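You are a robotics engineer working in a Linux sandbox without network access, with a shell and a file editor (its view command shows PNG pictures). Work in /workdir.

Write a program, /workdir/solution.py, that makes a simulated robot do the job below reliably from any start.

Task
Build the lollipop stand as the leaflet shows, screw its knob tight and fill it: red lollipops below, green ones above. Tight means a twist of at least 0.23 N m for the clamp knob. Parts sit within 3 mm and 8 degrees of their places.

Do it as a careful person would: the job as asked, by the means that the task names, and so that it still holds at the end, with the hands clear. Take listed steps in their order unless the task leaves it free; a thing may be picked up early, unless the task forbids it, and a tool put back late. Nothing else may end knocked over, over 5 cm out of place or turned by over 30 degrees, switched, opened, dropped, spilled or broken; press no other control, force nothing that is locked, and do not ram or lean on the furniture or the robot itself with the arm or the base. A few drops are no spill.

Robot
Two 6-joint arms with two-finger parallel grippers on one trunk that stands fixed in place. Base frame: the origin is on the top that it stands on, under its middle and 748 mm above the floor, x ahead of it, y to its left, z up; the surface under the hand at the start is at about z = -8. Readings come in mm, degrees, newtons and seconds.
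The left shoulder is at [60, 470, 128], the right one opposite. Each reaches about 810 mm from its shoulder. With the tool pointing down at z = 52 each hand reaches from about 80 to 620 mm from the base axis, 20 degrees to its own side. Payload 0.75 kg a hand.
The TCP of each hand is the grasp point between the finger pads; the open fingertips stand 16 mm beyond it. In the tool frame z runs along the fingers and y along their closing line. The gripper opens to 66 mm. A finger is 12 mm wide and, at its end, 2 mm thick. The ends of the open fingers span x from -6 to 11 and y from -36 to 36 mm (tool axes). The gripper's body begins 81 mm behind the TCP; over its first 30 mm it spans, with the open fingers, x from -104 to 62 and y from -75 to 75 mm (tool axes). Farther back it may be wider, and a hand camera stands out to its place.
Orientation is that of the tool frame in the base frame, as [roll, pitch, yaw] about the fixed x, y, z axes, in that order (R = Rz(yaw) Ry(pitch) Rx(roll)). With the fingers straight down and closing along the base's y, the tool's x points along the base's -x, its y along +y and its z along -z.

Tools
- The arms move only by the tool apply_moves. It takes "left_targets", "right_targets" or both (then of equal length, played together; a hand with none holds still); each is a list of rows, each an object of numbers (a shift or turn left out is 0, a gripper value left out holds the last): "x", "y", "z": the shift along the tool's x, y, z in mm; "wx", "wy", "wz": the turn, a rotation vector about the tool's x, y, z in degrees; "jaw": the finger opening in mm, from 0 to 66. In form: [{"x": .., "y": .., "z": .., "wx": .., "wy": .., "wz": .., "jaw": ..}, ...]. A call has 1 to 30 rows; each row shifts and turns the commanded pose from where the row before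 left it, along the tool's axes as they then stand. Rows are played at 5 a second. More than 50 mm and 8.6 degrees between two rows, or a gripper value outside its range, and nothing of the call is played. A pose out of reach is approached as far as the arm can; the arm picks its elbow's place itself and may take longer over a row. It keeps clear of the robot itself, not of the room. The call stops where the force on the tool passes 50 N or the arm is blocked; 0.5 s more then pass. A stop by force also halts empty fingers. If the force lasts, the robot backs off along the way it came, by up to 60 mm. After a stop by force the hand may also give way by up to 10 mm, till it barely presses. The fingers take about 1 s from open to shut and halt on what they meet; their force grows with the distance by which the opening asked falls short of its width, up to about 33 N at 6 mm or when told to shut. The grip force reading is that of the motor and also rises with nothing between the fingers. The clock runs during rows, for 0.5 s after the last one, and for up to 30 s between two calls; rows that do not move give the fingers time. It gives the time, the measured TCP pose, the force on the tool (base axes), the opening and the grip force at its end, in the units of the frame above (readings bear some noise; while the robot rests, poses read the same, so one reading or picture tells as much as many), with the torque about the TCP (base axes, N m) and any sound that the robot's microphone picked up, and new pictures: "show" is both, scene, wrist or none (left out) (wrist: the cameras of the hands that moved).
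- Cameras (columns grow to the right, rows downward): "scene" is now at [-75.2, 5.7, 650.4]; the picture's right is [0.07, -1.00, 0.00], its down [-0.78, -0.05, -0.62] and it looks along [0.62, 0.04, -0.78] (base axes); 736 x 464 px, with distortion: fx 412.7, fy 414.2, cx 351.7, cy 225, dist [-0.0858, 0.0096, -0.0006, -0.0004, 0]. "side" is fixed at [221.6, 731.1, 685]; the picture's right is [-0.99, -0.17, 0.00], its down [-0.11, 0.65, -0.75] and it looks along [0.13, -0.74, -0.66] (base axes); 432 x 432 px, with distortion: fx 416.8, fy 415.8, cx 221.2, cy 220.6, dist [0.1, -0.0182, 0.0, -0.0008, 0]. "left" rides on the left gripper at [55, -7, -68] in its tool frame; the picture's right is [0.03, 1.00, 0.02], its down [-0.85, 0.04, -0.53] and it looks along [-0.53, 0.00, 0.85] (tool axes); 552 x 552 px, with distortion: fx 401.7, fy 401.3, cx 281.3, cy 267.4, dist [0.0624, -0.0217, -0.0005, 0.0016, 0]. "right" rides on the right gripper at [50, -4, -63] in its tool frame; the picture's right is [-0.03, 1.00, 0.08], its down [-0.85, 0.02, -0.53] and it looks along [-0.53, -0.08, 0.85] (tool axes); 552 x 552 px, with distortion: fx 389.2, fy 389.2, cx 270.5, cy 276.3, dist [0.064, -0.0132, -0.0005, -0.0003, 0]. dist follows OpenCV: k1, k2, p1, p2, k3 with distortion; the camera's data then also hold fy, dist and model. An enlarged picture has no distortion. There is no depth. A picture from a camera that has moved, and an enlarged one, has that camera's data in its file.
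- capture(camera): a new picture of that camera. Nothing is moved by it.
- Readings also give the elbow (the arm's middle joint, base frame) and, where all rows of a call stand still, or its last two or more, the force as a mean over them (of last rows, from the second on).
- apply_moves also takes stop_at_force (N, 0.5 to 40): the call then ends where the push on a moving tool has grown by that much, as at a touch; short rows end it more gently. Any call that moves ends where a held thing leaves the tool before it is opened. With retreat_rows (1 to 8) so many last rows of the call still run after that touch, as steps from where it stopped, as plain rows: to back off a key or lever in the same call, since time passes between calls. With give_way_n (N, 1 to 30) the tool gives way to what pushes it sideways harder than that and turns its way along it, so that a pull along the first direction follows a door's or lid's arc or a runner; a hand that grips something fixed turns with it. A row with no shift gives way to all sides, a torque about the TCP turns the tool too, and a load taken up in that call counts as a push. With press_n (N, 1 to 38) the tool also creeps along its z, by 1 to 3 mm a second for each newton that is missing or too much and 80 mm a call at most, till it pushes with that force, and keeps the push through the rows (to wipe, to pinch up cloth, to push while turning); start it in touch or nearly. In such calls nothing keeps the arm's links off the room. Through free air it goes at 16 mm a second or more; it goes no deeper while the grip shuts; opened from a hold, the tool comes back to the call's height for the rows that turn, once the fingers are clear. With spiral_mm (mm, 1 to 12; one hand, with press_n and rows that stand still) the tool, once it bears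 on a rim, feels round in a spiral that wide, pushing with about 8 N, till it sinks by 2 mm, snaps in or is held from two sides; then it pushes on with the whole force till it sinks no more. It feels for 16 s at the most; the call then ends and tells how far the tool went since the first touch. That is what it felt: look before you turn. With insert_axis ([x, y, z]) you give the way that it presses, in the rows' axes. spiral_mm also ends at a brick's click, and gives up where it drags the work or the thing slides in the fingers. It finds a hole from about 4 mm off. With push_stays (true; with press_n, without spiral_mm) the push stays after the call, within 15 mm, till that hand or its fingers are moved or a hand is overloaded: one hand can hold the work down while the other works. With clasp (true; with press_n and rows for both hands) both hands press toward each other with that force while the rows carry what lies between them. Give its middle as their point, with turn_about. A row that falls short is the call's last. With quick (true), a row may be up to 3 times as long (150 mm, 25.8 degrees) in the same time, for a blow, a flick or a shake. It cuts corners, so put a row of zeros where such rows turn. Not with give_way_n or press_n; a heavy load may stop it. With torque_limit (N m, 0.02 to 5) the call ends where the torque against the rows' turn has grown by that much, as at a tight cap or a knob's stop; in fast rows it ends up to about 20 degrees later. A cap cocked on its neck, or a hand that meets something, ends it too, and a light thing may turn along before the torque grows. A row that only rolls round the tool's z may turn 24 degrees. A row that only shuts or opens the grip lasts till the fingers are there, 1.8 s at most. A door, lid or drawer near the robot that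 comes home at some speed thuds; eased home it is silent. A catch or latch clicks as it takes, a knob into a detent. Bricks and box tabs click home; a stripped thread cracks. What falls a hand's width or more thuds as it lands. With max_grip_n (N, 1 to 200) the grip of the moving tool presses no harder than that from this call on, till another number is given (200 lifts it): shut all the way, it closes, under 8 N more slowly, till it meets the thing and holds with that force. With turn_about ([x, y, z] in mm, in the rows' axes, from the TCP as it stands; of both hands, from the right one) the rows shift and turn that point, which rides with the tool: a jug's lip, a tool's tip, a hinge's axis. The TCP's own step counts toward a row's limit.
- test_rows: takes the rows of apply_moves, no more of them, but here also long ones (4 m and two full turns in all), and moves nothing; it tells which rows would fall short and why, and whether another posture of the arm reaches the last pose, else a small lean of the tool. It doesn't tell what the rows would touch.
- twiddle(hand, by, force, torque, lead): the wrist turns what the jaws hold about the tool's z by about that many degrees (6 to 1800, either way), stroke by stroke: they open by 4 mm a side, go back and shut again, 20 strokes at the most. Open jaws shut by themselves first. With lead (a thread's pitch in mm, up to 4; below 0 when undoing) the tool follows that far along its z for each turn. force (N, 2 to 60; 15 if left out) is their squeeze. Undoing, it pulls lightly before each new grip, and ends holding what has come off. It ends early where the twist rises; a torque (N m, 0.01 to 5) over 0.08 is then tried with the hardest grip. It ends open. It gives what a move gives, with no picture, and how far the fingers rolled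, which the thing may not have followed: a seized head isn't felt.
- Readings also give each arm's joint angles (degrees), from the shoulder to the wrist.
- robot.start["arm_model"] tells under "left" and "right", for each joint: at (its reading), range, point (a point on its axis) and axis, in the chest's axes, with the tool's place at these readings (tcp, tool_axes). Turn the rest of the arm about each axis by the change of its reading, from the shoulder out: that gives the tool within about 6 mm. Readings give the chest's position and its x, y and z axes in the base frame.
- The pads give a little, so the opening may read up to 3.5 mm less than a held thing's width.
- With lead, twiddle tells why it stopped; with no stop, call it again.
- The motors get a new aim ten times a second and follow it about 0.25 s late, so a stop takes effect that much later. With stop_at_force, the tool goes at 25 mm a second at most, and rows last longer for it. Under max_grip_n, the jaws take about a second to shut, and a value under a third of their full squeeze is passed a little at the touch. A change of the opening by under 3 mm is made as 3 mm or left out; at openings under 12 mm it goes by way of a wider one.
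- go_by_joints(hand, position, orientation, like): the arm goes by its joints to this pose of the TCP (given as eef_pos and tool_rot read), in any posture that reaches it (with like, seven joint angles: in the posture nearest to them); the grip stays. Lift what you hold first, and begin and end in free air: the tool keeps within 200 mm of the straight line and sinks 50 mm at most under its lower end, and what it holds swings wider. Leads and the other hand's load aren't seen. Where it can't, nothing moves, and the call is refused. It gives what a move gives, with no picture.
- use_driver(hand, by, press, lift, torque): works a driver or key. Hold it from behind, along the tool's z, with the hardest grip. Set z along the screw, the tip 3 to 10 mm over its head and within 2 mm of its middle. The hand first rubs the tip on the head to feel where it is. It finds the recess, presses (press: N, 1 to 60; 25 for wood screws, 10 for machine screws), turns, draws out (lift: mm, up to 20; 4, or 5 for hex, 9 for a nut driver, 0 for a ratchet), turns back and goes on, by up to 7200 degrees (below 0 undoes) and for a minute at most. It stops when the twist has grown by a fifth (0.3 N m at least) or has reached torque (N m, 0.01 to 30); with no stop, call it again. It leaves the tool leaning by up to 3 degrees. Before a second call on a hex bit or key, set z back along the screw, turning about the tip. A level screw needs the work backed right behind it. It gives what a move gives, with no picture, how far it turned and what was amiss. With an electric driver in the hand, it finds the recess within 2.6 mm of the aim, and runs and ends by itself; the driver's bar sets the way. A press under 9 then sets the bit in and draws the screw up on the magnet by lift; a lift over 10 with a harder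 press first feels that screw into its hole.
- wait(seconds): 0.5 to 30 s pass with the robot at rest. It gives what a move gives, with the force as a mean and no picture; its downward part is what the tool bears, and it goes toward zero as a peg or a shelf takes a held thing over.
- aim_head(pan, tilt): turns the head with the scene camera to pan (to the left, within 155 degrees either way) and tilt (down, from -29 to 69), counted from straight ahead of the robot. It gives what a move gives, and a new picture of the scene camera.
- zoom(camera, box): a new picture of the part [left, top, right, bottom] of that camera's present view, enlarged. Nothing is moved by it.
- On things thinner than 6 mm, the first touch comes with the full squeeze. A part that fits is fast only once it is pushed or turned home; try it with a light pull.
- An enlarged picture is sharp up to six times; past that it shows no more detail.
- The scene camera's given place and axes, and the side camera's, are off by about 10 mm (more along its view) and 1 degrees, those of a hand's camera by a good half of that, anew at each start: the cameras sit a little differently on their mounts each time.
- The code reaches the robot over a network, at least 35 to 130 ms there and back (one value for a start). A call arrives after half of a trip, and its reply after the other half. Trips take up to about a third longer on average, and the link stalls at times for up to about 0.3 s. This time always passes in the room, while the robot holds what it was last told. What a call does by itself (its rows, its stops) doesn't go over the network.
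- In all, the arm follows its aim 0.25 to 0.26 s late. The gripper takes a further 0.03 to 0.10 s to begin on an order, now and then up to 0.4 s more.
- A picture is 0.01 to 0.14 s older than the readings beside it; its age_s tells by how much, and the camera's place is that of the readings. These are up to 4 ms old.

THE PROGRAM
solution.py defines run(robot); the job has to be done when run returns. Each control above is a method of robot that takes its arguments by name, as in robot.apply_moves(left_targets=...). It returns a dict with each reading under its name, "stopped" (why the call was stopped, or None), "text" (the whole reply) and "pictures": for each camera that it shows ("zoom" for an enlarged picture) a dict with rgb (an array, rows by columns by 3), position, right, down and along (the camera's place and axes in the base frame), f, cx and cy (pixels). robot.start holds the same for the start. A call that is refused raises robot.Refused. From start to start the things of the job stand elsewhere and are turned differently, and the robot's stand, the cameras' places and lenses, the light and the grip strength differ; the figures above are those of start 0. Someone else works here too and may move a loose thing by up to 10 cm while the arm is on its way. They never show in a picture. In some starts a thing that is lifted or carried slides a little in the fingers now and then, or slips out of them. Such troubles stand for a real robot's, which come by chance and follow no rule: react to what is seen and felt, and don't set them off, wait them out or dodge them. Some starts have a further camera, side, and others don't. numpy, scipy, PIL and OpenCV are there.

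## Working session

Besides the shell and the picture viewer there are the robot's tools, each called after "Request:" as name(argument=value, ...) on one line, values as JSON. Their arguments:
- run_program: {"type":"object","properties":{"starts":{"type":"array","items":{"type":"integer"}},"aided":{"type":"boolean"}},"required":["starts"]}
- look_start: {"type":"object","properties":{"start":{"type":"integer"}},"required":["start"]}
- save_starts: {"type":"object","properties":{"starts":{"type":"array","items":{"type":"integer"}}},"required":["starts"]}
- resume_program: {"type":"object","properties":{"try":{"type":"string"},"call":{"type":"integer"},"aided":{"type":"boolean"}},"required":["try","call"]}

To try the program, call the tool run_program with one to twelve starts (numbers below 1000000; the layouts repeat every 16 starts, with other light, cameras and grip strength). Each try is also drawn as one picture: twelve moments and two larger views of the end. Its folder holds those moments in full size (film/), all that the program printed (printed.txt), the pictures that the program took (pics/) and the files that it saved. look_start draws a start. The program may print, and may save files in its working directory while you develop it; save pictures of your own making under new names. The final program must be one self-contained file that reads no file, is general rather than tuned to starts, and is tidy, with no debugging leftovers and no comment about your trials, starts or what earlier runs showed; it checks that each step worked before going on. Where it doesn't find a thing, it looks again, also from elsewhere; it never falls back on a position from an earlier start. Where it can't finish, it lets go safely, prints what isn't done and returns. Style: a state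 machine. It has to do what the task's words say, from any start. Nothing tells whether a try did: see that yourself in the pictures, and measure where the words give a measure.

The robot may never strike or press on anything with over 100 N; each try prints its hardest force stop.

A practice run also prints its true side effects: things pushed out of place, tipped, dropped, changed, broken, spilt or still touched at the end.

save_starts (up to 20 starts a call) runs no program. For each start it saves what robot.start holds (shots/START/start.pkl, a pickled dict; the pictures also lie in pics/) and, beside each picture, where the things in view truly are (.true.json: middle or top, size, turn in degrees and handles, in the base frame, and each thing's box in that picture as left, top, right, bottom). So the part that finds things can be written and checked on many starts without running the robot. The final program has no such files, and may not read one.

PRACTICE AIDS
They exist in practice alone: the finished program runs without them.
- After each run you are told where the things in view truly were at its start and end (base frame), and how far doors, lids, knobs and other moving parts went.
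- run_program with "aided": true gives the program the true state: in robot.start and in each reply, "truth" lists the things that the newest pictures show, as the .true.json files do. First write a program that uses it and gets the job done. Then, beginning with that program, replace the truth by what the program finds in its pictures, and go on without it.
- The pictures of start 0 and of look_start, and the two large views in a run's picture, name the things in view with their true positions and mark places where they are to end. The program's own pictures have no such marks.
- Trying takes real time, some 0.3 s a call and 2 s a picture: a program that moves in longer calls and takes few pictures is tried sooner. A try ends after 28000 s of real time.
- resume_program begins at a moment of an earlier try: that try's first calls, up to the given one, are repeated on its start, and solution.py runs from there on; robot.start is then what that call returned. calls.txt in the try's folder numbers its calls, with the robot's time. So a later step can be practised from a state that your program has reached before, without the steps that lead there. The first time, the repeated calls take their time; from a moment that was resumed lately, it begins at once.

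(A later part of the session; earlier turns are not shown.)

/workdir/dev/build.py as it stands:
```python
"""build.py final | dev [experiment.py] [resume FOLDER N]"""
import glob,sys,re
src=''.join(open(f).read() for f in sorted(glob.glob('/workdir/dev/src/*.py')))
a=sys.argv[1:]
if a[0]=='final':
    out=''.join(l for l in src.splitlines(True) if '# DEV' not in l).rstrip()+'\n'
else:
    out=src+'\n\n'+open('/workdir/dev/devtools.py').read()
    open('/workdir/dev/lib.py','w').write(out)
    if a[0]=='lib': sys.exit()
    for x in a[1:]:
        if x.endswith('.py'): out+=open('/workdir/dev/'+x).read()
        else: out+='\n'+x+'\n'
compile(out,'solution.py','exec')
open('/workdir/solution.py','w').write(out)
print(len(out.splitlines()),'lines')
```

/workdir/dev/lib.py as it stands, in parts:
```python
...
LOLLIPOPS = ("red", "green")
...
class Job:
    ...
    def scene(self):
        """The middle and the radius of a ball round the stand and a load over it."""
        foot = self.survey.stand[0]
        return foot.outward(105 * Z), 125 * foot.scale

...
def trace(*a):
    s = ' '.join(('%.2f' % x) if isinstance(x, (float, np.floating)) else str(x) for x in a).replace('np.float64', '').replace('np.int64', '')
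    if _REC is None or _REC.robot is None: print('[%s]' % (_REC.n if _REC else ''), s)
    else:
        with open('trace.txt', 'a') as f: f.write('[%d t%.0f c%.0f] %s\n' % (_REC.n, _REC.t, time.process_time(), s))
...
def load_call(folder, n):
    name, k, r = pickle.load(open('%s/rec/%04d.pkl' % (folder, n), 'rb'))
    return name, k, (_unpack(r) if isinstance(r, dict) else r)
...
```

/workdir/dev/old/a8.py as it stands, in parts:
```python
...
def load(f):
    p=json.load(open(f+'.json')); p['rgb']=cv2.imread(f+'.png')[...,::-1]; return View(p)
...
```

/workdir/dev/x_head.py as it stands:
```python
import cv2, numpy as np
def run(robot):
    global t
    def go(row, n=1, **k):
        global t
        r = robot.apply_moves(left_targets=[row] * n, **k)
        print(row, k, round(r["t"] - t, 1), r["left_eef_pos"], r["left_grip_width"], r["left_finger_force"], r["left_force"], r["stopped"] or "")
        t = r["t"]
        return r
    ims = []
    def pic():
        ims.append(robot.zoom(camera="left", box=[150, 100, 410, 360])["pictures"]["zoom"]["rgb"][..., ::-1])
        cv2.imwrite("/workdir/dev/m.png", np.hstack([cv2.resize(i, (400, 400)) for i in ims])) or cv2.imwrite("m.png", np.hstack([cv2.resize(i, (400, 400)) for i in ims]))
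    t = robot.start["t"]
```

```bash
cd /workdir/dev; export OMP_NUM_THREADS=1; python3 build.py lib; cat > t48.py <<'E'
"""per lollipop hold: opening and force over the calls till release"""
import glob,re,sys,lib
from lib import *
for f in sys.argv[1:]:
    f='/workdir/runs/'+f; print('==',f); kind=None
    for l in open(f+'/trace.txt'):
        n=int(l.split()[0][1:])
        if '] plan ' in l: kind=l.split('] plan ')[1].split()[0]
        if '] grip ' in l and kind in LOLLIPOPS:
            width=float(l.split()[-2])
            if width<15: continue
            _,k,r=load_call(f,n); s='right' if 'right_targets' in k else 'left'
            r0=load_call(f,n-1)[2]; out=[]; m=n; dur=r['t']-r0['t']
            while True:
                try: nm,k,r=load_call(f,m)
                except Exception: break
                if isinstance(r,dict) and s+'_targets' in k and nm=='apply_moves':
                    if m>n and 'jaw' in k[s+'_targets'][0]: break
                    out.append('%.1f/%.1f%s'%(r[s+'_grip_width']-width,r[s+'_finger_force'],'!' if r['stopped'] else ''))
                m+=1
            print(n,kind,s[0],'%.1f'%width,'dur %.1f'%dur,' '.join(out))
E
python3 t48.py 042_start119 042_start162 042_start172 042_start164
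```

```text
== /workdir/runs/042_start119
155 red l 25.6 dur 2.0 0.7/0.8 -25.6/19.1!
194 red r 25.1 dur 1.7 2.1/0.4 -0.5/2.2 -0.5/2.1 -0.5/3.3 -0.5/2.3 -0.5/2.7
232 green l 25.9 dur 2.5 0.2/2.1 0.4/2.3 0.1/1.9 0.1/2.1 0.1/1.7 0.1/1.5 0.1/1.3
269 green l 26.1 dur 1.8 1.8/1.2 1.6/1.0 1.6/0.6 1.6/0.6 1.6/1.2 1.6/1.1
888 red r 25.6 dur 1.9 -0.6/2.2 -0.6/2.3 -0.6/1.8 -0.6/2.6 -0.6/2.4 -0.6/2.3 -0.6/2.4 -0.6/2.9 -0.6/2.7 -0.6/2.3
939 red l 25.1 dur 1.2 0.4/3.2 0.3/3.4 0.3/3.0 0.3/2.9 0.3/3.0 0.3/2.6 0.3/2.9 0.3/2.5
988 red l 25.9 dur 1.8 0.2/8.0 -1.1/2.7 -1.1/2.7 -1.1/2.8 -1.1/2.7 -1.1/2.6
1016 red r 25.1 dur 2.7 -2.0/2.3 -1.6/2.9 -1.6/2.6 -1.6/3.0 -1.6/2.6 -1.6/3.6 -1.6/3.1 -1.7/2.9 -1.8/2.7
1072 red l 25.9 dur 1.9 0.5/2.0 0.4/1.4 0.4/1.5 0.4/1.7 0.4/1.4 0.4/1.5 0.4/1.5 0.4/1.4 0.4/1.9
1126 green r 25.6 dur 2.0 -0.6/3.1 -0.6/2.6 -0.8/2.5 -0.8/2.6 -0.8/2.4 -0.8/1.8 -0.8/2.0 -0.8/2.7 -0.8/2.6 -0.8/2.6 -0.8/2.5 -0.8/2.5 -0.8/2.8 -0.8/2.6 -0.8/2.8 -0.8/2.5 -0.8/2.3
1192 green l 25.6 dur 2.5 -1.9/8.1 -4.0/2.8 -4.2/2.5 -4.2/2.4 -4.2/2.7 -4.2/2.4 -4.2/2.8 -4.2/3.1 -4.2/2.5 -4.2/2.8 -4.2/2.6 -4.2/3.0 -4.0/2.7
1245 green r 25.1 dur 2.0 0.6/2.4 0.5/2.2 0.5/2.0 0.5/2.4 0.5/2.3 -25.1/0.0!
1282 green l 25.1 dur 1.8 2.6/0.4
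1309 green r 25.6 dur 2.0 -0.5/2.3 -0.5/2.2 -0.5/2.0 -0.5/2.1 -0.5/2.5 -0.5/1.6 -0.5/2.4 -0.5/1.5 -0.5/2.7 -0.5/2.0 -0.5/2.1 -0.5/1.9 -0.5/2.5 -0.5/2.3 -0.5/2.3 -0.5/2.4 -0.5/1.5 -0.5/2.0 -0.5/1.9 -0.5/2.6 -0.5/2.1 -0.5/2.3 -0.5/2.0 -0.5/2.0
1402 green l 25.6 dur 2.0 -0.2/2.2 -0.4/1.7 -0.4/1.7 -0.4/1.6 -0.4/1.6 -0.4/1.4 -0.4/1.4 -0.4/2.0 -0.4/1.7 -0.4/1.7 -0.4/1.8 -0.4/1.9 -0.4/1.3 -0.4/0.9 -0.4/1.5 -0.4/1.5 -0.4/1.4 -0.4/2.2 -0.4/1.1 -0.4/2.0 -0.4/1.3 -0.4/1.6 -0.4/1.5 -0.4/1.8 -0.4/1.8 -0.4/1.7 -0.4/1.5 -0.4/1.4 -0.6/0.9
== /workdir/runs/042_start162
158 red r 26.1 dur 1.9 -0.5/2.1 -0.5/1.8 -0.5/1.6 -0.5/1.6 -0.5/1.7
711 red r 26.1 dur 2.0 -0.6/2.5 -0.6/2.0 -0.6/2.2 -0.6/2.2 -0.6/2.1 -0.6/2.0 -0.6/2.0 -0.6/2.3 -0.6/2.2 -0.6/1.7 -0.6/1.9 -0.6/2.4
773 red l 26.1 dur 1.4 -0.6/2.3 -0.6/2.3 -0.6/2.2 -0.6/2.5 -0.6/2.1 -0.6/1.9 -0.6/1.8 -0.6/2.5 -0.6/1.9 -0.6/1.9 -0.6/2.3 -0.6/2.4 -0.6/2.6 -0.6/2.3 -0.8/2.7
838 red l 26.4 dur 2.5 -2.0/2.0 -1.8/2.8 -1.8/3.2 -1.8/2.7 -1.8/2.9 -1.8/3.7 -1.8/3.4 -1.8/2.9 -1.8/2.9 -1.8/2.6 -1.8/2.8 -1.8/2.7 -1.8/3.3 -1.8/2.9 -1.8/3.3 -1.8/2.7 -1.8/2.8 -1.8/2.9 -1.8/3.0 -1.8/2.6 -1.8/2.9 -1.8/2.8 -1.8/3.1
928 red r 26.1 dur 1.9 -0.2/1.2 -0.2/0.9 -0.2/1.7 -0.3/1.0 -0.3/1.1 -0.3/1.0 -0.3/0.9 -0.3/0.7 -0.3/1.5 -0.3/1.4 -0.3/0.8 -0.3/1.2 -0.3/1.5 -0.3/0.7
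984 green r 25.6 dur 2.0 1.0/2.4 1.0/2.1 1.0/2.6 1.0/2.5 1.0/2.9 1.0/2.6 1.0/2.5 0.8/1.7 0.8/2.1 0.8/2.2 0.8/1.8 0.8/2.1 0.8/2.1 0.8/1.8 0.8/2.1 0.8/1.8 0.8/2.2
1076 green l 25.6 dur 1.7 2.3/1.3 -1.0/0.8 -0.7/2.3 -0.7/2.3 -0.7/2.1 -0.7/2.9 -0.7/2.3 -0.7/2.3 -0.7/2.3 -0.7/2.8 -0.7/2.0 -0.8/2.3
1121 green r 26.1 dur 2.5 -3.5/1.1 -5.3/2.0 -5.3/2.7 -5.3/2.8 -5.3/3.4 -5.3/2.1 -5.3/2.8 -5.3/2.9 -5.3/2.9
1177 green r 26.4 dur 1.7 1.7/1.0 -0.2/2.4 -0.2/2.3 -0.3/1.8 -0.3/2.0 -0.3/1.9
1205 green l 25.6 dur 1.7 2.5/0.4 -0.8/3.1 -0.8/2.7 -0.8/3.1 -0.8/3.1 -0.8/2.6 -0.8/3.3 -0.8/3.0 -0.8/2.9 -0.8/3.0 -0.8/3.1 -0.8/3.4 -0.8/3.7 -0.8/2.7 -0.8/3.6 -0.8/3.0 -0.8/2.9 -0.8/3.1 -0.8/3.5 -0.8/3.1 -0.8/2.7 -0.8/2.9 -0.8/3.4
== /workdir/runs/042_start172
160 green l 25.2 dur 2.5 0.8/3.6 0.8/3.1 0.8/2.8 0.8/3.6 0.8/3.4 0.8/3.5 0.8/3.5
752 red r 25.0 dur 2.5 0.2/3.5 0.2/3.6 0.2/3.5 0.2/3.2 0.2/3.2 0.2/3.2 0.2/3.0 0.2/3.5 0.2/2.9 0.2/3.3 0.2/3.5 0.2/3.2
804 red r 25.4 dur 1.8 2.2/1.7 2.2/1.5 2.2/1.5 2.2/1.0 2.2/1.6 2.2/1.1 2.2/1.0 2.2/1.1 2.2/0.7
856 red l 24.5 dur 1.8 2.3/1.5 2.3/1.7 2.3/2.3 2.3/2.2 2.3/1.6 2.3/2.3 -11.3/0.1!
907 red r 24.5 dur 1.2 2.5/1.3
931 red l 24.5 dur 1.8 2.3/2.1 2.3/2.0 2.3/1.1 -18.1/0.0! -24.5/2.8 -24.5/2.4 -24.5/2.9 -24.5/2.9
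963 red l 24.5 dur 1.4 1.9/3.8 1.9/3.8 1.9/4.6 1.9/2.9 1.9/3.3 1.9/3.0 1.9/3.1 1.9/2.9 1.9/3.3 1.9/3.0
1012 red r 24.5 dur 1.2 1.9/9.7 1.9/3.4 1.9/3.5 1.9/3.3 1.9/3.4 1.9/3.5 1.9/3.2 1.9/3.6 1.9/3.8 1.9/3.7 1.9/3.4 1.9/3.6 1.9/3.5 1.9/3.2 1.9/3.2 -1.1/1.9! -1.1/2.4 -1.1/2.3 -19.3/0.1! -24.5/10.7 -24.5/11.4 -24.5/10.7
1071 red r 25.2 dur 5.6 8.8/2.4
1098 red r 25.2 dur 2.5 0.8/3.9 1.0/4.0 1.0/3.7 1.0/3.6 1.0/3.9 1.0/3.3 0.8/3.0 0.8/2.9 0.8/3.0
1153 green r 24.5 dur 2.5 1.9/3.3 1.9/3.3 1.9/3.0 1.9/2.9 1.9/3.5 1.9/4.0 1.9/3.5 1.9/3.2 1.9/2.8 1.9/3.4 1.9/3.1 1.9/3.3 1.9/3.2
1203 green r 25.0 dur 1.8 0.4/3.0 0.4/3.0 0.4/2.8 0.4/2.9 0.4/2.9 0.4/3.2 0.4/3.7 0.4/3.2 0.4/3.6 0.4/2.9 0.4/3.5 0.4/2.9 0.4/2.7
1253 green l 25.2 dur 1.8 0.4/11.4 1.0/3.2 1.0/3.2 1.0/3.5 1.0/3.5 1.0/3.9 1.0/3.2 1.0/3.2 1.0/3.6 1.0/3.4 1.0/3.5 1.2/3.6 1.2/3.7
1301 green l 25.0 dur 2.0 0.2/3.4 0.2/3.2 0.2/3.7 0.2/3.0 0.2/3.3 0.2/3.1 0.2/3.2 0.2/3.4 0.2/3.4 0.2/3.5 0.2/3.6 0.2/3.2 0.4/3.1
== /workdir/runs/042_start164
680 red r 25.0 dur 2.0 0.2/2.5 0.2/3.1 0.2/3.3 0.2/3.1 0.2/3.4 0.2/3.6 0.2/3.3 0.2/3.6 0.2/3.4 0.2/3.8 0.2/3.6 0.2/3.5 0.2/4.0 0.2/3.8 0.2/3.2 0.2/3.3 0.2/3.7
738 red l 24.2 dur 1.7 2.1/1.9 2.1/1.8 2.1/2.0 2.1/2.0 2.1/2.1 2.1/1.7 2.1/1.7 2.1/2.3
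782 red l 24.7 dur 2.0 0.2/2.0 0.2/2.6 0.2/2.3 0.2/2.6 0.2/2.6 0.2/1.8 0.2/2.1 0.2/2.3 0.2/2.6 0.2/2.7 0.2/2.1 0.2/2.0 0.2/1.9 0.2/2.3 0.2/1.1 0.2/2.2 0.2/2.1 0.2/2.3 0.2/2.5 0.2/2.1 0.2/2.1
860 red r 24.7 dur 2.0 0.2/2.0 0.2/2.8 0.2/2.5 0.2/1.7 0.2/2.2 0.2/2.1
888 red r 24.7 dur 2.0 0.2/2.5 0.2/2.9 0.2/2.7 0.2/3.0 0.2/3.2 0.2/2.3 0.2/2.1 0.2/3.2 0.2/2.6 0.2/3.0 0.2/2.7 0.2/2.7 0.2/3.3 0.2/2.8 0.2/2.6 0.2/2.6 0.2/2.7 0.2/2.6 0.2/2.2 0.2/2.5 0.2/2.9 0.2/2.8 0.2/2.7 0.2/2.6 0.2/2.8 0.2/2.4
972 green r 24.2 dur 5.6 18.9/0.9
993 green l 25.0 dur 2.0 0.5/2.2 0.5/2.4 0.5/2.0 0.5/3.0 0.5/2.2 0.5/2.2 0.5/2.7 0.5/2.0 0.5/2.3 0.5/2.2 0.5/2.6 0.5/2.6 0.5/2.4 0.5/2.6 0.5/2.5 0.5/2.5 0.5/1.8
1058 green l 24.2 dur 1.8 2.7/0.9
1082 green r 25.0 dur 2.5 0.2/3.8 0.2/4.0 0.2/3.3 0.2/3.5 0.2/3.5 0.2/3.5 0.2/3.3 0.5/3.5 0.2/3.2
1140 green l 25.0 dur 5.6 4.4/1.4
1160 green l 25.0 dur 2.0 0.5/1.8 0.5/1.7 0.5/2.0 0.5/2.0 0.5/1.5 0.5/1.0 0.5/1.4 0.5/1.1 0.5/1.0 0.5/1.0 -2.0/1.9
1220 green l 25.0 dur 1.2 0.2/3.1 -16.3/0.0! -25.0/26.2 -25.0/25.7 -25.0/25.7
1248 green l 25.1 dur 1.8 2.1/0.8 2.1/1.3 1.2/2.5 1.2/1.9 1.2/2.7 1.2/2.4
1280 green r 24.7 dur 1.9 0.2/2.1 0.2/1.9 0.2/1.8 0.2/2.0 0.2/1.9 0.2/1.8 0.2/1.9 0.2/2.1 0.2/2.1 0.2/2.2 0.2/2.0 0.2/1.8 0.2/2.5
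```

```bash
cd /workdir/dev; export OMP_NUM_THREADS=1; cat > t49.py <<'E'
"""free openings: commanded vs read"""
import glob,re,sys,lib
from lib import *
for f in sorted(glob.glob('/workdir/runs/042_*'))[:5]:
    last={}; out={'left':[],'right':[]}
    for l in open(f+'/calls.txt'):
        pass
    n=1
    while True:
        try: nm,k,r=load_call(f,n)
        except Exception: break
        if isinstance(r,dict) and 'left_grip_width' in r:
            for s in ('left','right'):
                if nm=='apply_moves' and s+'_targets' in k and 'jaw' in k[s+'_targets'][0]:
                    j=k[s+'_targets'][0]['jaw']
                    if j>5 and s in last: out[s].append((last[s],j,r[s+'_grip_width']-j))
                last[s]=r[s+'_grip_width']
        n+=1
    print(f)
    for s in out:
        A=np.array(out[s]); 
        for name,m in (('opening',A[:,1]-A[:,0]>3.5),('closing',A[:,1]-A[:,0]<-3.5),('small',abs(A[:,1]-A[:,0])<3.5)):
            print(' ',s,name,' '.join('%.1f'%x for x in A[m,2]) if name!='small' else ' '.join('%.1f>%.1f'%(a[1]-a[0],a[1]+a[2]-a[0]) for a in A[m]))
E
python3 t49.py
```

```text
/workdir/runs/042_start119
  left opening 0.0 -0.0 -0.3 -0.4 0.4 -0.4 -0.2 0.5 0.0 -0.3 -0.1 -0.2 0.0 0.3 0.0 0.1 0.0 0.3 0.0 0.1 0.1 0.5 0.1 -0.1 0.0 0.2 -0.1 0.3 -0.1 -0.5 0.2
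  left closing 0.2 0.2
  left small 0.2>0.0 -0.4>0.0 -0.4>0.0 -0.3>0.0 0.2>0.0 -0.5>0.0 0.6>0.0 0.1>0.0 -0.5>0.0 0.1>0.0 -0.5>0.0 1.1>0.0
  right opening 0.5 -0.5 0.1 -0.5 0.1 -0.4 0.2 -0.1 0.1 0.5 -0.5
  right closing -0.1 -0.5
  right small 3.3>2.9 -0.8>-0.9 0.7>0.0 -0.7>0.0 0.1>0.0
/workdir/runs/042_start15
  left opening -0.1 -0.8 0.1 -0.1 0.1 0.2 0.1 -0.1 0.1 0.2 0.1 -0.1 0.1 -0.1 0.1 -0.1 0.1 -0.1 0.1 0.2 -0.4 -0.1 0.4 0.1 0.5 0.1 -0.2
  left closing -0.5
  left small 0.1>0.0 -0.1>0.0 -0.1>0.0 1.1>0.0 0.8>0.0 -0.1>0.0 -0.4>0.0 -0.8>0.0 0.2>0.0 -0.1>0.0
  right opening -0.3 0.6 -0.5 0.2 0.6 0.0 -0.4 0.1
  right closing -0.3 0.4
  right small -0.0>0.0 -0.1>0.0
/workdir/runs/042_start160
  left opening -0.7 -0.4 0.5 -0.1 0.1 0.2 0.5 -0.1 0.1 -0.1 0.5 -0.1 -0.2 -0.1 -0.2 0.2 -0.5 -0.1 -0.2 0.2 -0.0 -0.4 0.4 0.4 -0.3
  left closing -0.0 0.3 0.5
  left small 0.0>0.0 -0.1>0.0 -0.5>0.0 0.9>0.0 -0.1>0.0 0.3>0.0
  right opening 0.3 -0.2 0.2 -0.1 -1.7 0.4 -0.2 -0.1
  right closing 0.0 0.5
  right small 2.2>3.0 -0.7>0.0 -0.4>0.0 0.7>0.0
/workdir/runs/042_start162
  left opening 0.0 0.0 -0.3 0.4 0.1 0.3 -0.0
  left closing 0.1 0.4
  left small -0.1>0.0 -0.9>-0.9 -0.3>0.0
  right opening 0.4 -0.2 0.2 -0.2 0.3 -0.0 0.0 0.3 0.0 0.3 0.0 -0.0 0.0 0.3 0.0 0.2 0.0 0.5 0.0 0.4 -0.3 -0.2 -0.3 -0.3
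  right closing -0.2
  right small 2.9>3.0 -0.5>0.0 -0.3>0.0 0.0>0.0 0.2>0.0 -0.4>0.0 -0.2>0.0 0.7>0.0 0.6>0.0
/workdir/runs/042_start164
  left opening -0.4 0.5 -0.3 0.1 -0.3 0.0 0.2 -0.2 -0.3 0.0 0.2 -0.2 -0.3 0.0 0.5 0.0 0.2 0.0 0.1 0.1 -0.4 -0.5 -0.4 0.1 -0.3 -0.0
  left closing -0.1 -1.0
  left small 0.1>0.0 0.4>0.0 -1.1>0.0 0.3>0.0 0.5>0.0 0.4>0.0 0.2>0.0 -0.4>0.0 1.3>0.0 -0.1>0.0
  right opening -0.4 0.2 -0.2 0.2 0.4 0.4 0.1 0.4 0.1
  right closing 0.1 0.0
  right small 3.1>3.0 -0.7>0.0 -0.4>0.0 -0.6>0.0 -0.9>0.0 0.2>0.0 -0.7>0.0
```

```bash
cd /workdir/dev; export OMP_NUM_THREADS=1; cat > t49.py <<'E'
"""free openings: commanded vs read"""
import glob,re,sys,lib
from lib import *
rows=[]
for f in sorted(glob.glob('/workdir/runs/042_*')):
    last={}
    n=1
    while True:
        try: nm,k,r=load_call(f,n)
        except Exception: break
        if isinstance(r,dict) and 'left_grip_width' in r:
            for s in ('left','right'):
                if nm=='apply_moves' and s+'_targets' in k and 'jaw' in k[s+'_targets'][0]:
                    j=k[s+'_targets'][0]['jaw']
                    if j>5 and s in last and abs(j-last[s])>3.5: rows.append((last[s],j,r[s+'_grip_width'],r[s+'_finger_force'])); txt=r['text']
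                last[s]=r[s+'_grip_width']
        n+=1
A=np.array(rows); d=A[:,2]-A[:,1].round()
print(np.percentile(d,[0,1,5,25,50,75,95,99,100]))
print(A[abs(d)>0.45])
for j in sorted(set(A[:,1].round())): print(j,Counter(A[A[:,1].round()==j,2].tolist()))
print(txt)
E
python3 t49.py; cat ../runs/03[5-9]_start119/printed.txt ../runs/040_start119/printed.txt | cut -c1-150
```

```text
[-1.7 -0.8 -0.6 -0.2  0.   0.3  0.8  0.9  1. ]
[[24.6  43.14 43.6   0.1 ]
 [43.7  50.28 50.7   0.1 ]
 [27.4  46.86 46.4   0.1 ]
 [31.5  49.64 49.4   0.1 ]
 [43.3  49.64 49.3   0.1 ]
 [31.5  43.5  43.4   0.2 ]
 [43.4  49.64 49.4   0.  ]
 [43.6  49.64 49.5   0.  ]
 [25.4  43.65 43.3   0.  ]
 [ 0.   43.14 43.6   0.1 ]
 [25.1  43.65 43.2   0.1 ]
 [44.9  48.45 49.    0.  ]
 [25.5  42.58 42.5   0.  ]
 [23.8  42.45 42.8   0.1 ]
 [24.5  42.45 42.5   0.  ]
 [24.8  42.2  42.8   0.1 ]
 [23.5  42.45 42.5   0.1 ]
 [28.1  46.93 46.2   0.1 ]
 [28.4  46.93 46.5   0.1 ]
 [27.7  46.35 46.9   0.  ]
 [40.3  46.35 46.5   0.1 ]
 [39.9  46.35 46.9   0.1 ]
 [40.3  46.35 46.5   0.  ]
 [39.6  46.35 46.9   0.  ]
 [31.4  40.99 39.3   0.1 ]
 [24.1  40.53 40.3   0.1 ]
 [25.6  44.13 44.5   0.  ]
 [32.5  50.22 50.5   0.  ]
 [50.9  31.5  31.9   0.1 ]
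 [32.5  44.5  44.5   0.  ]
 [44.5  50.22 50.5   0.1 ]
 [31.5  43.5  43.5   0.1 ]
 [43.5  50.22 50.5   0.1 ]
 [43.6  50.22 50.5   0.1 ]
 [43.6  50.22 50.7   0.1 ]
 [25.5  44.13 44.5   0.1 ]
 [25.5  44.13 44.5   0.1 ]
 [24.6  44.4  44.5   0.  ]
 [26.4  43.61 43.4   0.1 ]
 [25.5  45.81 45.4   0.1 ]
 [30.5  49.11 49.6   0.  ]
 [29.7  48.49 48.7   0.  ]
 [41.7  48.49 48.7   0.  ]
 [41.7  48.49 48.7   0.1 ]
 [42.   48.49 49.    0.2 ]
 [41.7  48.49 48.7   0.  ]
 [43.1  33.98 33.    0.  ]
 [24.6  41.94 41.5   0.1 ]
 [23.6  41.94 41.5   0.  ]
 [24.8  41.47 41.9   0.  ]
 [23.8  41.47 41.9   0.  ]
 [41.9  33.19 31.3   0.  ]
 [32.9  41.47 41.9   0.1 ]
 [26.1  41.47 41.7   0.  ]
 [24.9  41.47 41.9   0.  ]
 [27.4  46.94 46.4   0.1 ]
 [46.4  29.88 29.5   0.  ]
 [39.6  46.36 46.8   0.1 ]
 [39.6  46.36 46.8   0.1 ]
 [23.8  41.24 41.8   0.1 ]
 [29.8  49.43 49.8   0.1 ]
 [30.8  49.43 49.8   0.  ]
 [30.4  48.8  48.2   0.  ]
 [27.6  43.37 43.6   0.  ]
 [43.6  33.48 33.6   0.2 ]
 [34.   43.23 42.2   0.2 ]]
12.0 Counter({12.0: 1})
24.0 Counter({24.1: 2, 23.8: 1})
25.0 Counter({24.8: 2, 25.4: 1, 24.6: 1})
26.0 Counter({25.8: 1})
30.0 Counter({30.4: 1, 30.0: 1, 29.5: 1})
31.0 Counter({30.8: 2, 30.9: 1, 31.9: 1, 31.2: 1})
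32.0 Counter({32.0: 2, 32.3: 1, 31.8: 1})
33.0 Counter({33.0: 3, 31.3: 1, 33.3: 1, 33.6: 1})
34.0 Counter({34.3: 1, 34.2: 1, 33.0: 1})
35.0 Counter({34.8: 1})
40.0 Counter({40.3: 11, 39.6: 5, 39.9: 2, 40.0: 1})
41.0 Counter({40.9: 8, 41.1: 5, 41.9: 4, 40.8: 2, 40.7: 2, 41.0: 2, 39.3: 1, 41.2: 1, 40.6: 1, 40.3: 1, 41.7: 1, 41.8: 1})
42.0 Counter({41.7: 10, 42.0: 8, 41.8: 7, 42.2: 6, 42.3: 3, 42.8: 2, 42.5: 2, 41.9: 2, 41.5: 2, 42.1: 2, 42.4: 2})
43.0 Counter({42.8: 9, 43.2: 5, 43.0: 4, 43.4: 4, 43.6: 3, 43.3: 3, 42.6: 3, 43.1: 3, 42.9: 2, 42.5: 1, 42.2: 1})
44.0 Counter({43.9: 9, 43.6: 9, 44.5: 5, 43.8: 4, 44.2: 3, 43.4: 2, 43.7: 1, 43.3: 1, 43.2: 1, 43.5: 1, 44.4: 1, 44.1: 1})
45.0 Counter({44.9: 3})
46.0 Counter({46.4: 7, 46.2: 4, 46.9: 3, 46.5: 2, 45.9: 2, 46.8: 2, 45.8: 2, 45.4: 1, 46.1: 1})
47.0 Counter({46.4: 2, 47.2: 2, 46.9: 1, 46.2: 1, 46.5: 1, 46.8: 1})
48.0 Counter({47.9: 16, 47.7: 5, 48.7: 4, 48.2: 4, 49.0: 2, 48.3: 1, 47.6: 1, 48.0: 1})
49.0 Counter({49.0: 4, 49.2: 4, 48.8: 4, 49.8: 2, 48.7: 1, 49.6: 1, 48.2: 1})
50.0 Counter({50.5: 4, 49.9: 3, 50.7: 2, 50.4: 2, 49.4: 2, 50.1: 2, 49.7: 2, 50.2: 2, 49.8: 1, 49.3: 1, 49.5: 1})
51.0 Counter({51.0: 1, 50.9: 1, 51.1: 1, 50.7: 1})
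t: 2019.2
left_eef_pos: [331.2, 53.5, 176.3]
left_tool_rot: [-177.1, 50.5, 37.2]
left_force: [-1.5, 1.3, 2.4]
left_mean force: [0.45, 0.26, 3.58]
left_ft_torque: [-0.01, 0.18, -0.18]
left_grip_width: 43.4
left_finger_force: 0.1
left_joint angles: [39.7, 35.2, 0.0, 61.5, 48.3, 98.5, -103.7]
left_elbow: [231.0, 328.1, 339.1]
right_eef_pos: [400.9, -105.5, 207.3]
right_tool_rot: [119.0, 19.3, -129.8]
right_force: [-5.1, -3.9, 0.3]
right_mean force: [-5.49, -3.13, 0.18]
right_ft_torque: [-0.14, 0.01, 0.06]
right_grip_width: 43.4
right_finger_force: 0.1
right_joint angles: [26.7, 32.8, 0.0, 66.6, 60.7, 97.2, -36.4]
right_elbow: [250.0, -375.1, 347.9]
left joints allow a turn about the tool's z of: [70.0, -270.0]
chest position: [-0.1, 0.2, 128.1]
chest axes: [[1.0, 0.0, 0.0], [0.0, 1.0, 0.0], [0.0, 0.0, 1.0]]
head pan, tilt: [-0.1, 59.9]
43.7 0.1
t: 1568.3
left_eef_pos: [144.6, 143.3, 3.9]
left_tool_rot: [-175.9, -34.5, -128.3]
left_force: [-3.1, 5.9, 1.9]
left_mean force: [-1.81, 3.83, 1.73]
left_ft_torque: [-0.01, -0.21, 0.19]
left_grip_width: 23.9
left_finger_force: 7.5
left_joint angles: [58.0, 8.2, 0.0, 137.6, 63.9, 34.4, 56.4]
left_elbow: [114.0, 384.1, 415.9]
right_eef_pos: [307.7, -472.7, 357.7]
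right_tool_rot: [-179.8, 14.3, 179.4]
right_force: [1.1, -0.8, -5.5]
right_mean force: [0.68, 0.26, -4.54]
right_ft_torque: [-0.01, -0.2, 0.02]
right_grip_width: 43.3
right_finger_force: 0.1
right_joint angles: [-0.5, -25.2, 0.0, 90.2, -0.2, 100.7, 0.0]
right_elbow: [-14.2, -469.3, 424.9]
left joints allow a turn about the tool's z of: [230.0, -120.0]
chest position: [0.0, 0.1, 128.1]
chest axes: [[1.0, 0.0, 0.0], [0.0, 1.0, 0.0], [0.0, 0.0, 1.0]]
head pan, tilt: [0.0, 60.0]
{'z': -4} 0.8 [144.2, 145.7, 3.2] 43.7 0.1 [-0.5, 1.2, -3.9] 
{'jaw': 0.0} 2.8 [143.7, 147.3, 3.4] 23.9 2.1 [-1.0, 2.6, -0.7] 
{'jaw': 44.0} 1.0 [143.6, 147.3, 3.4] 43.7 0.0 [1.1, 0.0, -3.5] 
{'jaw': 0.0} 2.0 [145.0, 147.0, 2.9] 24.3 3.0 [1.0, 0.8, 0.3] 
{'jaw': 44.0} 1.0 [145.0, 146.7, 3.2] 44.2 0.0 [-1.5, 0.6, -2.9] 
{'jaw': 0.0} 2.2 [144.3, 146.5, 3.6] 24.1 3.5 [-1.7, 1.5, -0.3] 
{'jaw': 44.0} 0.9 [143.9, 147.6, 2.9] 44.1 0.1 [-1.9, 1.4, -5.6] 
{'jaw': 36} {'max_grip_n': 5} 1.3 [144.0, 143.3, 4.6] 36.7 0.0 [-2.0, 4.3, 2.1] 
{'jaw': 32} {'max_grip_n': 5} 1.0 [143.8, 144.0, 3.8] 32.8 0.0 [-3.4, 5.4, 0.9] 
{'jaw': 28} {'max_grip_n': 5} 1.0 [144.7, 143.1, 4.2] 28.7 0.0 [0.2, 1.7, 1.1] 
{'jaw': 24} {'max_grip_n': 5} 1.0 [144.2, 143.7, 4.1] 24.7 3.0 [-1.6, 4.2, 2.4] 
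{'x': 0} {} 1.7 [144.2, 143.7, 4.1] 24.8 3.4 [-1.0, 3.7, 1.8] 
    [[27.0, 25.0, 88.0]]
{'jaw': 22.5} {'max_grip_n': 5} 2.7 [144.7, 143.7, 4.3] 23.9 7.9 [-3.6, 5.2, 1.1] 
    [[27.0, 25.0, 88.0]]
{'jaw': 22.5} {'max_grip_n': 5} 2.3 [144.3, 142.8, 4.3] 23.8 4.2 [-0.5, 0.8, 1.4] 
    [[27.0, 25.0, 88.0]]
{'jaw': 21} {'max_grip_n': 5} 2.1 [144.0, 142.5, 4.4] 24.1 4.6 [-0.9, 1.1, -0.3] 
    [[27.0, 25.0, 88.0]]
{'jaw': 20} {'max_grip_n': 5} 2.3 [144.0, 142.4, 4.7] 24.1 4.1 [-2.5, 4.2, 3.2] 
    [[27.0, 25.0, 88.0]]
{'jaw': 23} {'max_grip_n': 200} 1.1 [145.1, 142.5, 4.7] 24.2 3.9 [-3.9, 2.4, 1.0] 
    [[27.0, 25.0, 88.0]]
{'jaw': 22} {'max_grip_n': 200} 1.6 [144.6, 143.1, 4.5] 23.1 5.8 [-3.3, 3.9, 0.1] 
    [[27.0, 25.0, 88.0]]
{'jaw': 21} {'max_grip_n': 200} 1.7 [144.5, 142.4, 4.8] 22.4 6.0 [0.0, 2.7, 2.4] 
    [[27.0, 25.0, 88.0]]
{'jaw': 20} {'max_grip_n': 200} 1.8 [145.3, 141.7, 4.9] 21.1 6.8 [-2.5, 2.8, 2.2] 
    [[27.0, 25.0, 88.0]]
{'jaw': 19} {'max_grip_n': 200} 1.8 [145.3, 141.7, 4.9] 20.0 7.8 [-1.7, 2.7, 2.5] 
    [[27.0, 25.0, 88.0]]
{'jaw': 0} {'max_grip_n': 1.5} 2.2 [144.7, 142.9, 3.9] 25.4 2.3 [0.3, 3.5, 2.4] 
     25.4 2.6
{'jaw': 0} {'max_grip_n': 1.5} 2.0 [143.6, 143.0, 4.3] 25.9 1.8 [-1.9, 3.2, 2.6] 
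     25.7 1.3
{'jaw': 0} {'max_grip_n': 1.5} 2.0 [144.1, 143.0, 4.3] 25.6 2.7 [-4.7, 4.6, 0.7] 
     25.5 2.3
{'jaw': 0} {'max_grip_n': 1.5} 2.0 [143.7, 142.7, 4.6] 26.0 1.6 [-0.7, 2.0, 0.8] 
     25.9 1.1
{'jaw': 0} {'max_grip_n': 2.2} 2.0 [143.9, 142.3, 4.6] 25.6 2.5 [-1.5, 0.8, 0.3] 
     25.5 1.9
{'jaw': 0} {'max_grip_n': 2.2} 2.0 [144.4, 141.7, 5.0] 26.1 2.0 [-0.4, 1.4, 1.7] 
     25.9 1.8
{'jaw': 0} {'max_grip_n': 2.2} 2.0 [144.2, 142.2, 4.7] 25.7 2.3 [-3.3, 3.5, 2.0] 
     25.5 2.4
{'jaw': 0} {'max_grip_n': 2.2} 2.0 [144.4, 142.6, 4.5] 25.4 3.2 [-1.9, 0.8, -0.2] 
     25.4 2.8
{'jaw': 0} {'max_grip_n': 3} 2.0 [144.3, 142.4, 4.3] 25.9 1.4 [0.6, 1.6, 1.5] 
     23.9 3.3
{'jaw': 0} {'max_grip_n': 3} 2.5 [144.3, 142.0, 4.7] 23.9 2.3 [0.4, 1.0, 1.5] 
     24.1 2.5
{'jaw': 0} {'max_grip_n': 3} 2.7 [144.3, 142.1, 4.3] 23.4 2.9 [0.1, 1.2, 1.7] 
     23.5 3.6
{'jaw': 0} {'max_grip_n': 3} 2.1 [144.1, 142.1, 4.1] 24.2 1.8 [0.1, 0.3, 1.3] 
     23.1 3.2
```

```bash
cd /workdir/dev; cat x_head.py > ../solution.py; cat >> ../solution.py <<'E'
    for k in range(6):
        go({"jaw": 23.0}, max_grip_n=200)
        go({"x": 0}, 5)
        go({"jaw": 40})
E
echo
```

```text
(no output)
```

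Request:
resume_program(try="034_start119", call=1049, aided=true)

```text
start 119: the program ran to its end; ended at 1588 s after 18 calls; force stops 0; side effects: ls red broken; picture: runs/043_start119/film.png
truly, at the start (base frame, mm): large tier middle [157.0, 258.0, 9.0], turned 68.0 degrees; small tier middle [284.0, -103.0, 9.0], turned -99.0 degrees; spacer sleeve middle [307.0, -244.0, 16.0], turned 158.0 degrees; red lollipop middle [404.0, 244.0, 22.0], turned -49.0 degrees; green lollipop middle [359.0, 86.0, 3.0], turned 37.0 degrees; green lollipop middle [369.0, 479.0, 3.0], turned -77.0 degrees; red lollipop middle [464.0, 319.0, 3.0], turned -117.0 degrees; green lollipop middle [86.0, -43.0, 3.0], turned 24.0 degrees; red lollipop middle [371.0, 66.0, 9.0], turned -73.0 degrees; green lollipop middle [392.0, -253.0, 3.0], turned 154.0 degrees; red lollipop middle [263.0, -352.0, 3.0], turned -124.0 degrees; clamp knob middle [193.0, -109.0, 9.0], turned 174.0 degrees; lollipop stand foot middle [277.0, 44.0, 74.0], turned -124.0 degrees; lollipop holder middle [415.0, -163.0, 18.0], turned -70.0 degrees; lollipop holder middle [374.0, 254.0, 14.0], turned -85.0 degrees; leaflet middle [634.0, 155.0, 133.0], turned -81.0 degrees
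truly, at the end (base frame, mm): large tier middle [278.0, 45.0, 50.0], turned 56.0 degrees; small tier middle [278.0, 45.0, 123.0], turned -125.0 degrees; spacer sleeve middle [278.0, 46.0, 87.0], turned 19.0 degrees; red lollipop middle [267.0, 112.0, 85.0], turned -169.0 degrees; green lollipop middle [164.0, -206.0, 3.0], turned 27.0 degrees; green lollipop middle [369.0, 479.0, 3.0], turned -77.0 degrees; red lollipop middle [122.0, 124.0, 3.0], turned -59.0 degrees; green lollipop middle [143.0, -13.0, 3.0], turned 48.0 degrees; red lollipop middle [345.0, 57.0, 85.0], turned 94.0 degrees; green lollipop middle [392.0, -253.0, 3.0], turned 154.0 degrees; red lollipop middle [292.0, -21.0, 85.0], turned 31.0 degrees; clamp knob middle [278.0, 45.0, 151.0], turned -47.0 degrees; lollipop stand foot middle [278.0, 45.0, 74.0], turned -126.0 degrees; lollipop holder middle [374.0, 254.0, 14.0], turned -85.0 degrees; lollipop holder middle [415.0, -163.0, 18.0], turned -70.0 degrees
{'jaw': 23.0} {'max_grip_n': 200} 1.4 [143.9, 142.7, 4.3] 24.3 5.1 [0.0, 3.6, 3.0] 
{'x': 0} {} 1.6 [143.9, 142.7, 4.3] 24.1 4.8 [-1.2, 3.4, 2.6] 
{'jaw': 40} {} 1.0 [143.8, 144.0, 3.9] 40.0 0.0 [-2.1, 4.5, 0.5] 
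{'jaw': 23.0} {'max_grip_n': 200} 1.0 [143.7, 143.6, 4.1] 24.3 4.0 [-2.6, 3.6, 2.8] 
{'x': 0} {} 1.5 [143.8, 143.6, 4.1] 24.1 4.2 [-2.2, 4.1, 2.7] 
{'jaw': 40} {} 1.0 [144.0, 142.9, 4.4] 40.0 0.0 [-2.4, 4.3, 1.0] 
{'jaw': 23.0} {'max_grip_n': 200} 1.2 [143.9, 143.1, 4.3] 24.1 11.6 [-2.7, 3.2, 0.2] 
{'x': 0} {} 1.6 [143.9, 143.2, 4.3] 23.5 4.5 [-3.3, 4.6, 2.0] 
{'jaw': 40} {} 1.2 [143.7, 143.5, 4.3] 39.5 0.0 [-1.7, 4.5, 2.6] 
{'jaw': 23.0} {'max_grip_n': 200} 1.3 [144.0, 143.3, 4.4] 23.8 3.5 [-2.5, 4.9, 0.5] 
{'x': 0} {} 1.6 [144.0, 143.3, 4.4] 23.7 3.6 [-3.3, 3.8, 1.3] 
{'jaw': 40} {} 1.0 [144.2, 142.3, 4.8] 39.6 0.0 [0.2, -0.1, 1.3] 
{'jaw': 23.0} {'max_grip_n': 200} 1.0 [144.3, 142.5, 4.7] 23.9 4.0 [-1.4, 3.3, 2.1] 
{'x': 0} {} 1.6 [144.3, 142.5, 4.7] 23.8 3.5 [-1.9, 2.9, 1.6] 
{'jaw': 40} {} 1.0 [144.3, 142.5, 4.7] 39.8 0.0 [-2.1, 2.6, 2.1] 
{'jaw': 23.0} {'max_grip_n': 200} 1.0 [144.3, 142.6, 4.7] 24.1 4.4 [-1.7, 3.6, 0.1] 
{'x': 0} {} 1.5 [144.3, 142.6, 4.7] 23.8 3.6 [-2.5, 3.0, 0.8] 
{'jaw': 40} {} 1.2 [144.2, 141.9, 5.1] 39.8 0.0 [0.9, 1.1, 0.6]
```

```bash
cd /workdir/runs; ls 035_start119 036_start119; for f in 035 036 037 038 039 040; do echo == $f; grep -c . ${f}_start119/printed.txt; tail -3 ${f}_start119/calls.txt | cut -c1-200; done; cat 041_*/printed.txt | cut -c1-200; python3 - <<'E'
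import json,glob
for s in (119,115,100,101,103,104,105,108):
    for f in glob.glob('/workdir/shots/%d/pics/*scene.true.json'%s):
        d=json.load(open(f))
        d=d if isinstance(d,list) else d.get('things',d)
        print(s,[ (t.get('size')) for t in d if 'lollipop' in t.get('name','') and 'stand' not in t['name'] and 'holder' not in t['name']][:3], [t.get('size') for t in d if 'large' in t['name']])
E
```

```text
035_start119:
calls.txt
film.png
printed.txt
solution.py

036_start119:
calls.txt
film
film.png
printed.txt
solution.py
== 035
1
1047 1562.3 s apply_moves
1048 1563.9 s apply_moves
1049 1565.7 s apply_moves
== 036
23
1048 1563.9 s apply_moves
1049 1565.7 s apply_moves
1050 1568.3 s apply_moves
== 037
7
1054 1573.3 s apply_moves
1055 1575.5 s apply_moves
1056 1576.4 s apply_moves
== 038
5
1055 1570.0 s zoom
1056 1571.7 s apply_moves
1057 1571.7 s zoom
== 039
19
1075 1592.0 s apply_moves
1076 1593.2 s apply_moves
1077 1593.3 s capture
== 040
24
1083 1642.0 s apply_moves
1084 1645.6 s wait
1085 1646.8 s apply_moves
red 0.31 1: 1.4/3.1  1.5: 1.4/2.7  2: 1.4/2.5  2.5: 1.4/2.9  3: 1.4/3.3  4: 1.4/2.7  5: 1.4/2.8  7: 1.1/4.9  10: 0.4/8.6
green 0.31 1: 1.4/2.9  1.5: 1.4/2.9  2: 1.4/3.3  2.5: 1.4/3.0  3: 1.4/3.1  4: 1.4/3.2  5: 1.4/3.5  7: 1.1/4.2  10: 0.4/7.6
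red 0.00 1: -0.1/1.5  1.5: -0.1/1.4  2: -0.1/1.5  2.5: -0.1/1.2  3: -3.5/2.8  4: -3.5/2.7  5: -3.5/2.6  7: -4.2/4.8  10: -8.8/7.3
green 0.58 1: 0.5/1.1  1.5: 0.5/1.4  2: 0.5/1.2  2.5: -1.3/3.1  3: -1.3/3.4  4: -1.3/3.6  5: -1.3/3.8  7: -1.8/5.2  10: -5.6/7.9
red 0.58 1: -0.0/3.3  1.5: -0.0/3.7  2: -0.0/3.0  2.5: -0.0/2.5  3: -0.0/2.9  4: -0.0/3.5  5: -0.0/3.2  7: -0.6/4.9  10: -1.0/8.0
green 0.58 1: 0.7/2.3  1.5: 0.7/1.4  2: 0.7/2.5  2.5: 0.7/2.2  3: 0.7/2.3  4: 0.2/4.6  5: 0.2/4.4  7: -0.2/5.5  10: -0.8/8.7
red 0.31 1: 1.1/3.8  1.5: 1.1/3.7  2: 1.1/3.4  2.5: 1.1/3.5  3: 1.1/3.7  4: 1.1/4.0  5: 1.1/3.4  7: 0.4/5.5  10: 0.1/8.6
green 0.31 1: 2.0/0.9  1.5: 2.0/1.1  2: 0.8/3.0  2.5: 0.8/3.4  3: 0.8/4.1  4: 0.8/3.4  5: 0.8/3.7  7: 0.4/5.9  10: -0.2/8.7
red 0.31 1: 1.1/2.6  1.5: 1.1/2.3  2: 1.1/2.2  2.5: 1.1/2.3  3: 1.1/1.8  4: 0.4/3.2  5: 0.4/3.3  7: -0.2/4.9  10: -3.0/7.8
green 0.00 1: -0.4/2.8  1.5: -0.4/2.5  2: -0.4/3.0  2.5: -0.4/2.5  3: -0.4/2.5  4: -0.4/2.9  5: -1.8/4.1  7: -2.1/4.9  10: -4.5/7.5
red 0.00 1: 0.5/1.3  1.5: 0.5/1.5  2: 0.5/2.1  2.5: 0.5/1.3  3: -0.1/3.8  4: -0.1/3.7  5: -0.1/4.0  7: -0.4/4.8  10: -0.8/7.2
green 0.31 1: 1.3/2.4  1.5: 1.3/2.2  2: 1.3/1.9  2.5: 1.3/1.7  3: 1.3/2.5  4: 0.8/3.9  5: 0.8/3.8  7: 0.4/5.3  10: 0.1/7.7
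119 [[27.0, 25.0, 88.0], [27.0, 25.0, 88.0], [27.0, 25.0, 88.0]] [[161.0, 161.0, 29.0]]
115 [[25.0, 23.0, 81.0], [25.0, 23.0, 81.0], [25.0, 23.0, 81.0]] [[148.0, 148.0, 26.0]]
100 [[26.0, 24.0, 85.0], [26.0, 24.0, 85.0], [26.0, 24.0, 85.0]] [[154.0, 154.0, 28.0]]
101 [[25.0, 24.0, 82.0], [25.0, 24.0, 82.0], [25.0, 24.0, 82.0]] [[150.0, 150.0, 27.0]]
103 [[27.0, 25.0, 88.0], [27.0, 25.0, 88.0], [27.0, 25.0, 88.0]] [[161.0, 161.0, 29.0]]
104 [[25.0, 24.0, 83.0], [25.0, 24.0, 83.0], [25.0, 24.0, 83.0]] [[151.0, 151.0, 27.0]]
105 [[25.0, 23.0, 81.0], [25.0, 23.0, 81.0], [25.0, 23.0, 81.0]] [[148.0, 148.0, 27.0]]
108 [[26.0, 25.0, 86.0], [26.0, 25.0, 86.0], [26.0, 25.0, 86.0]] [[156.0, 156.0, 28.0]]
```

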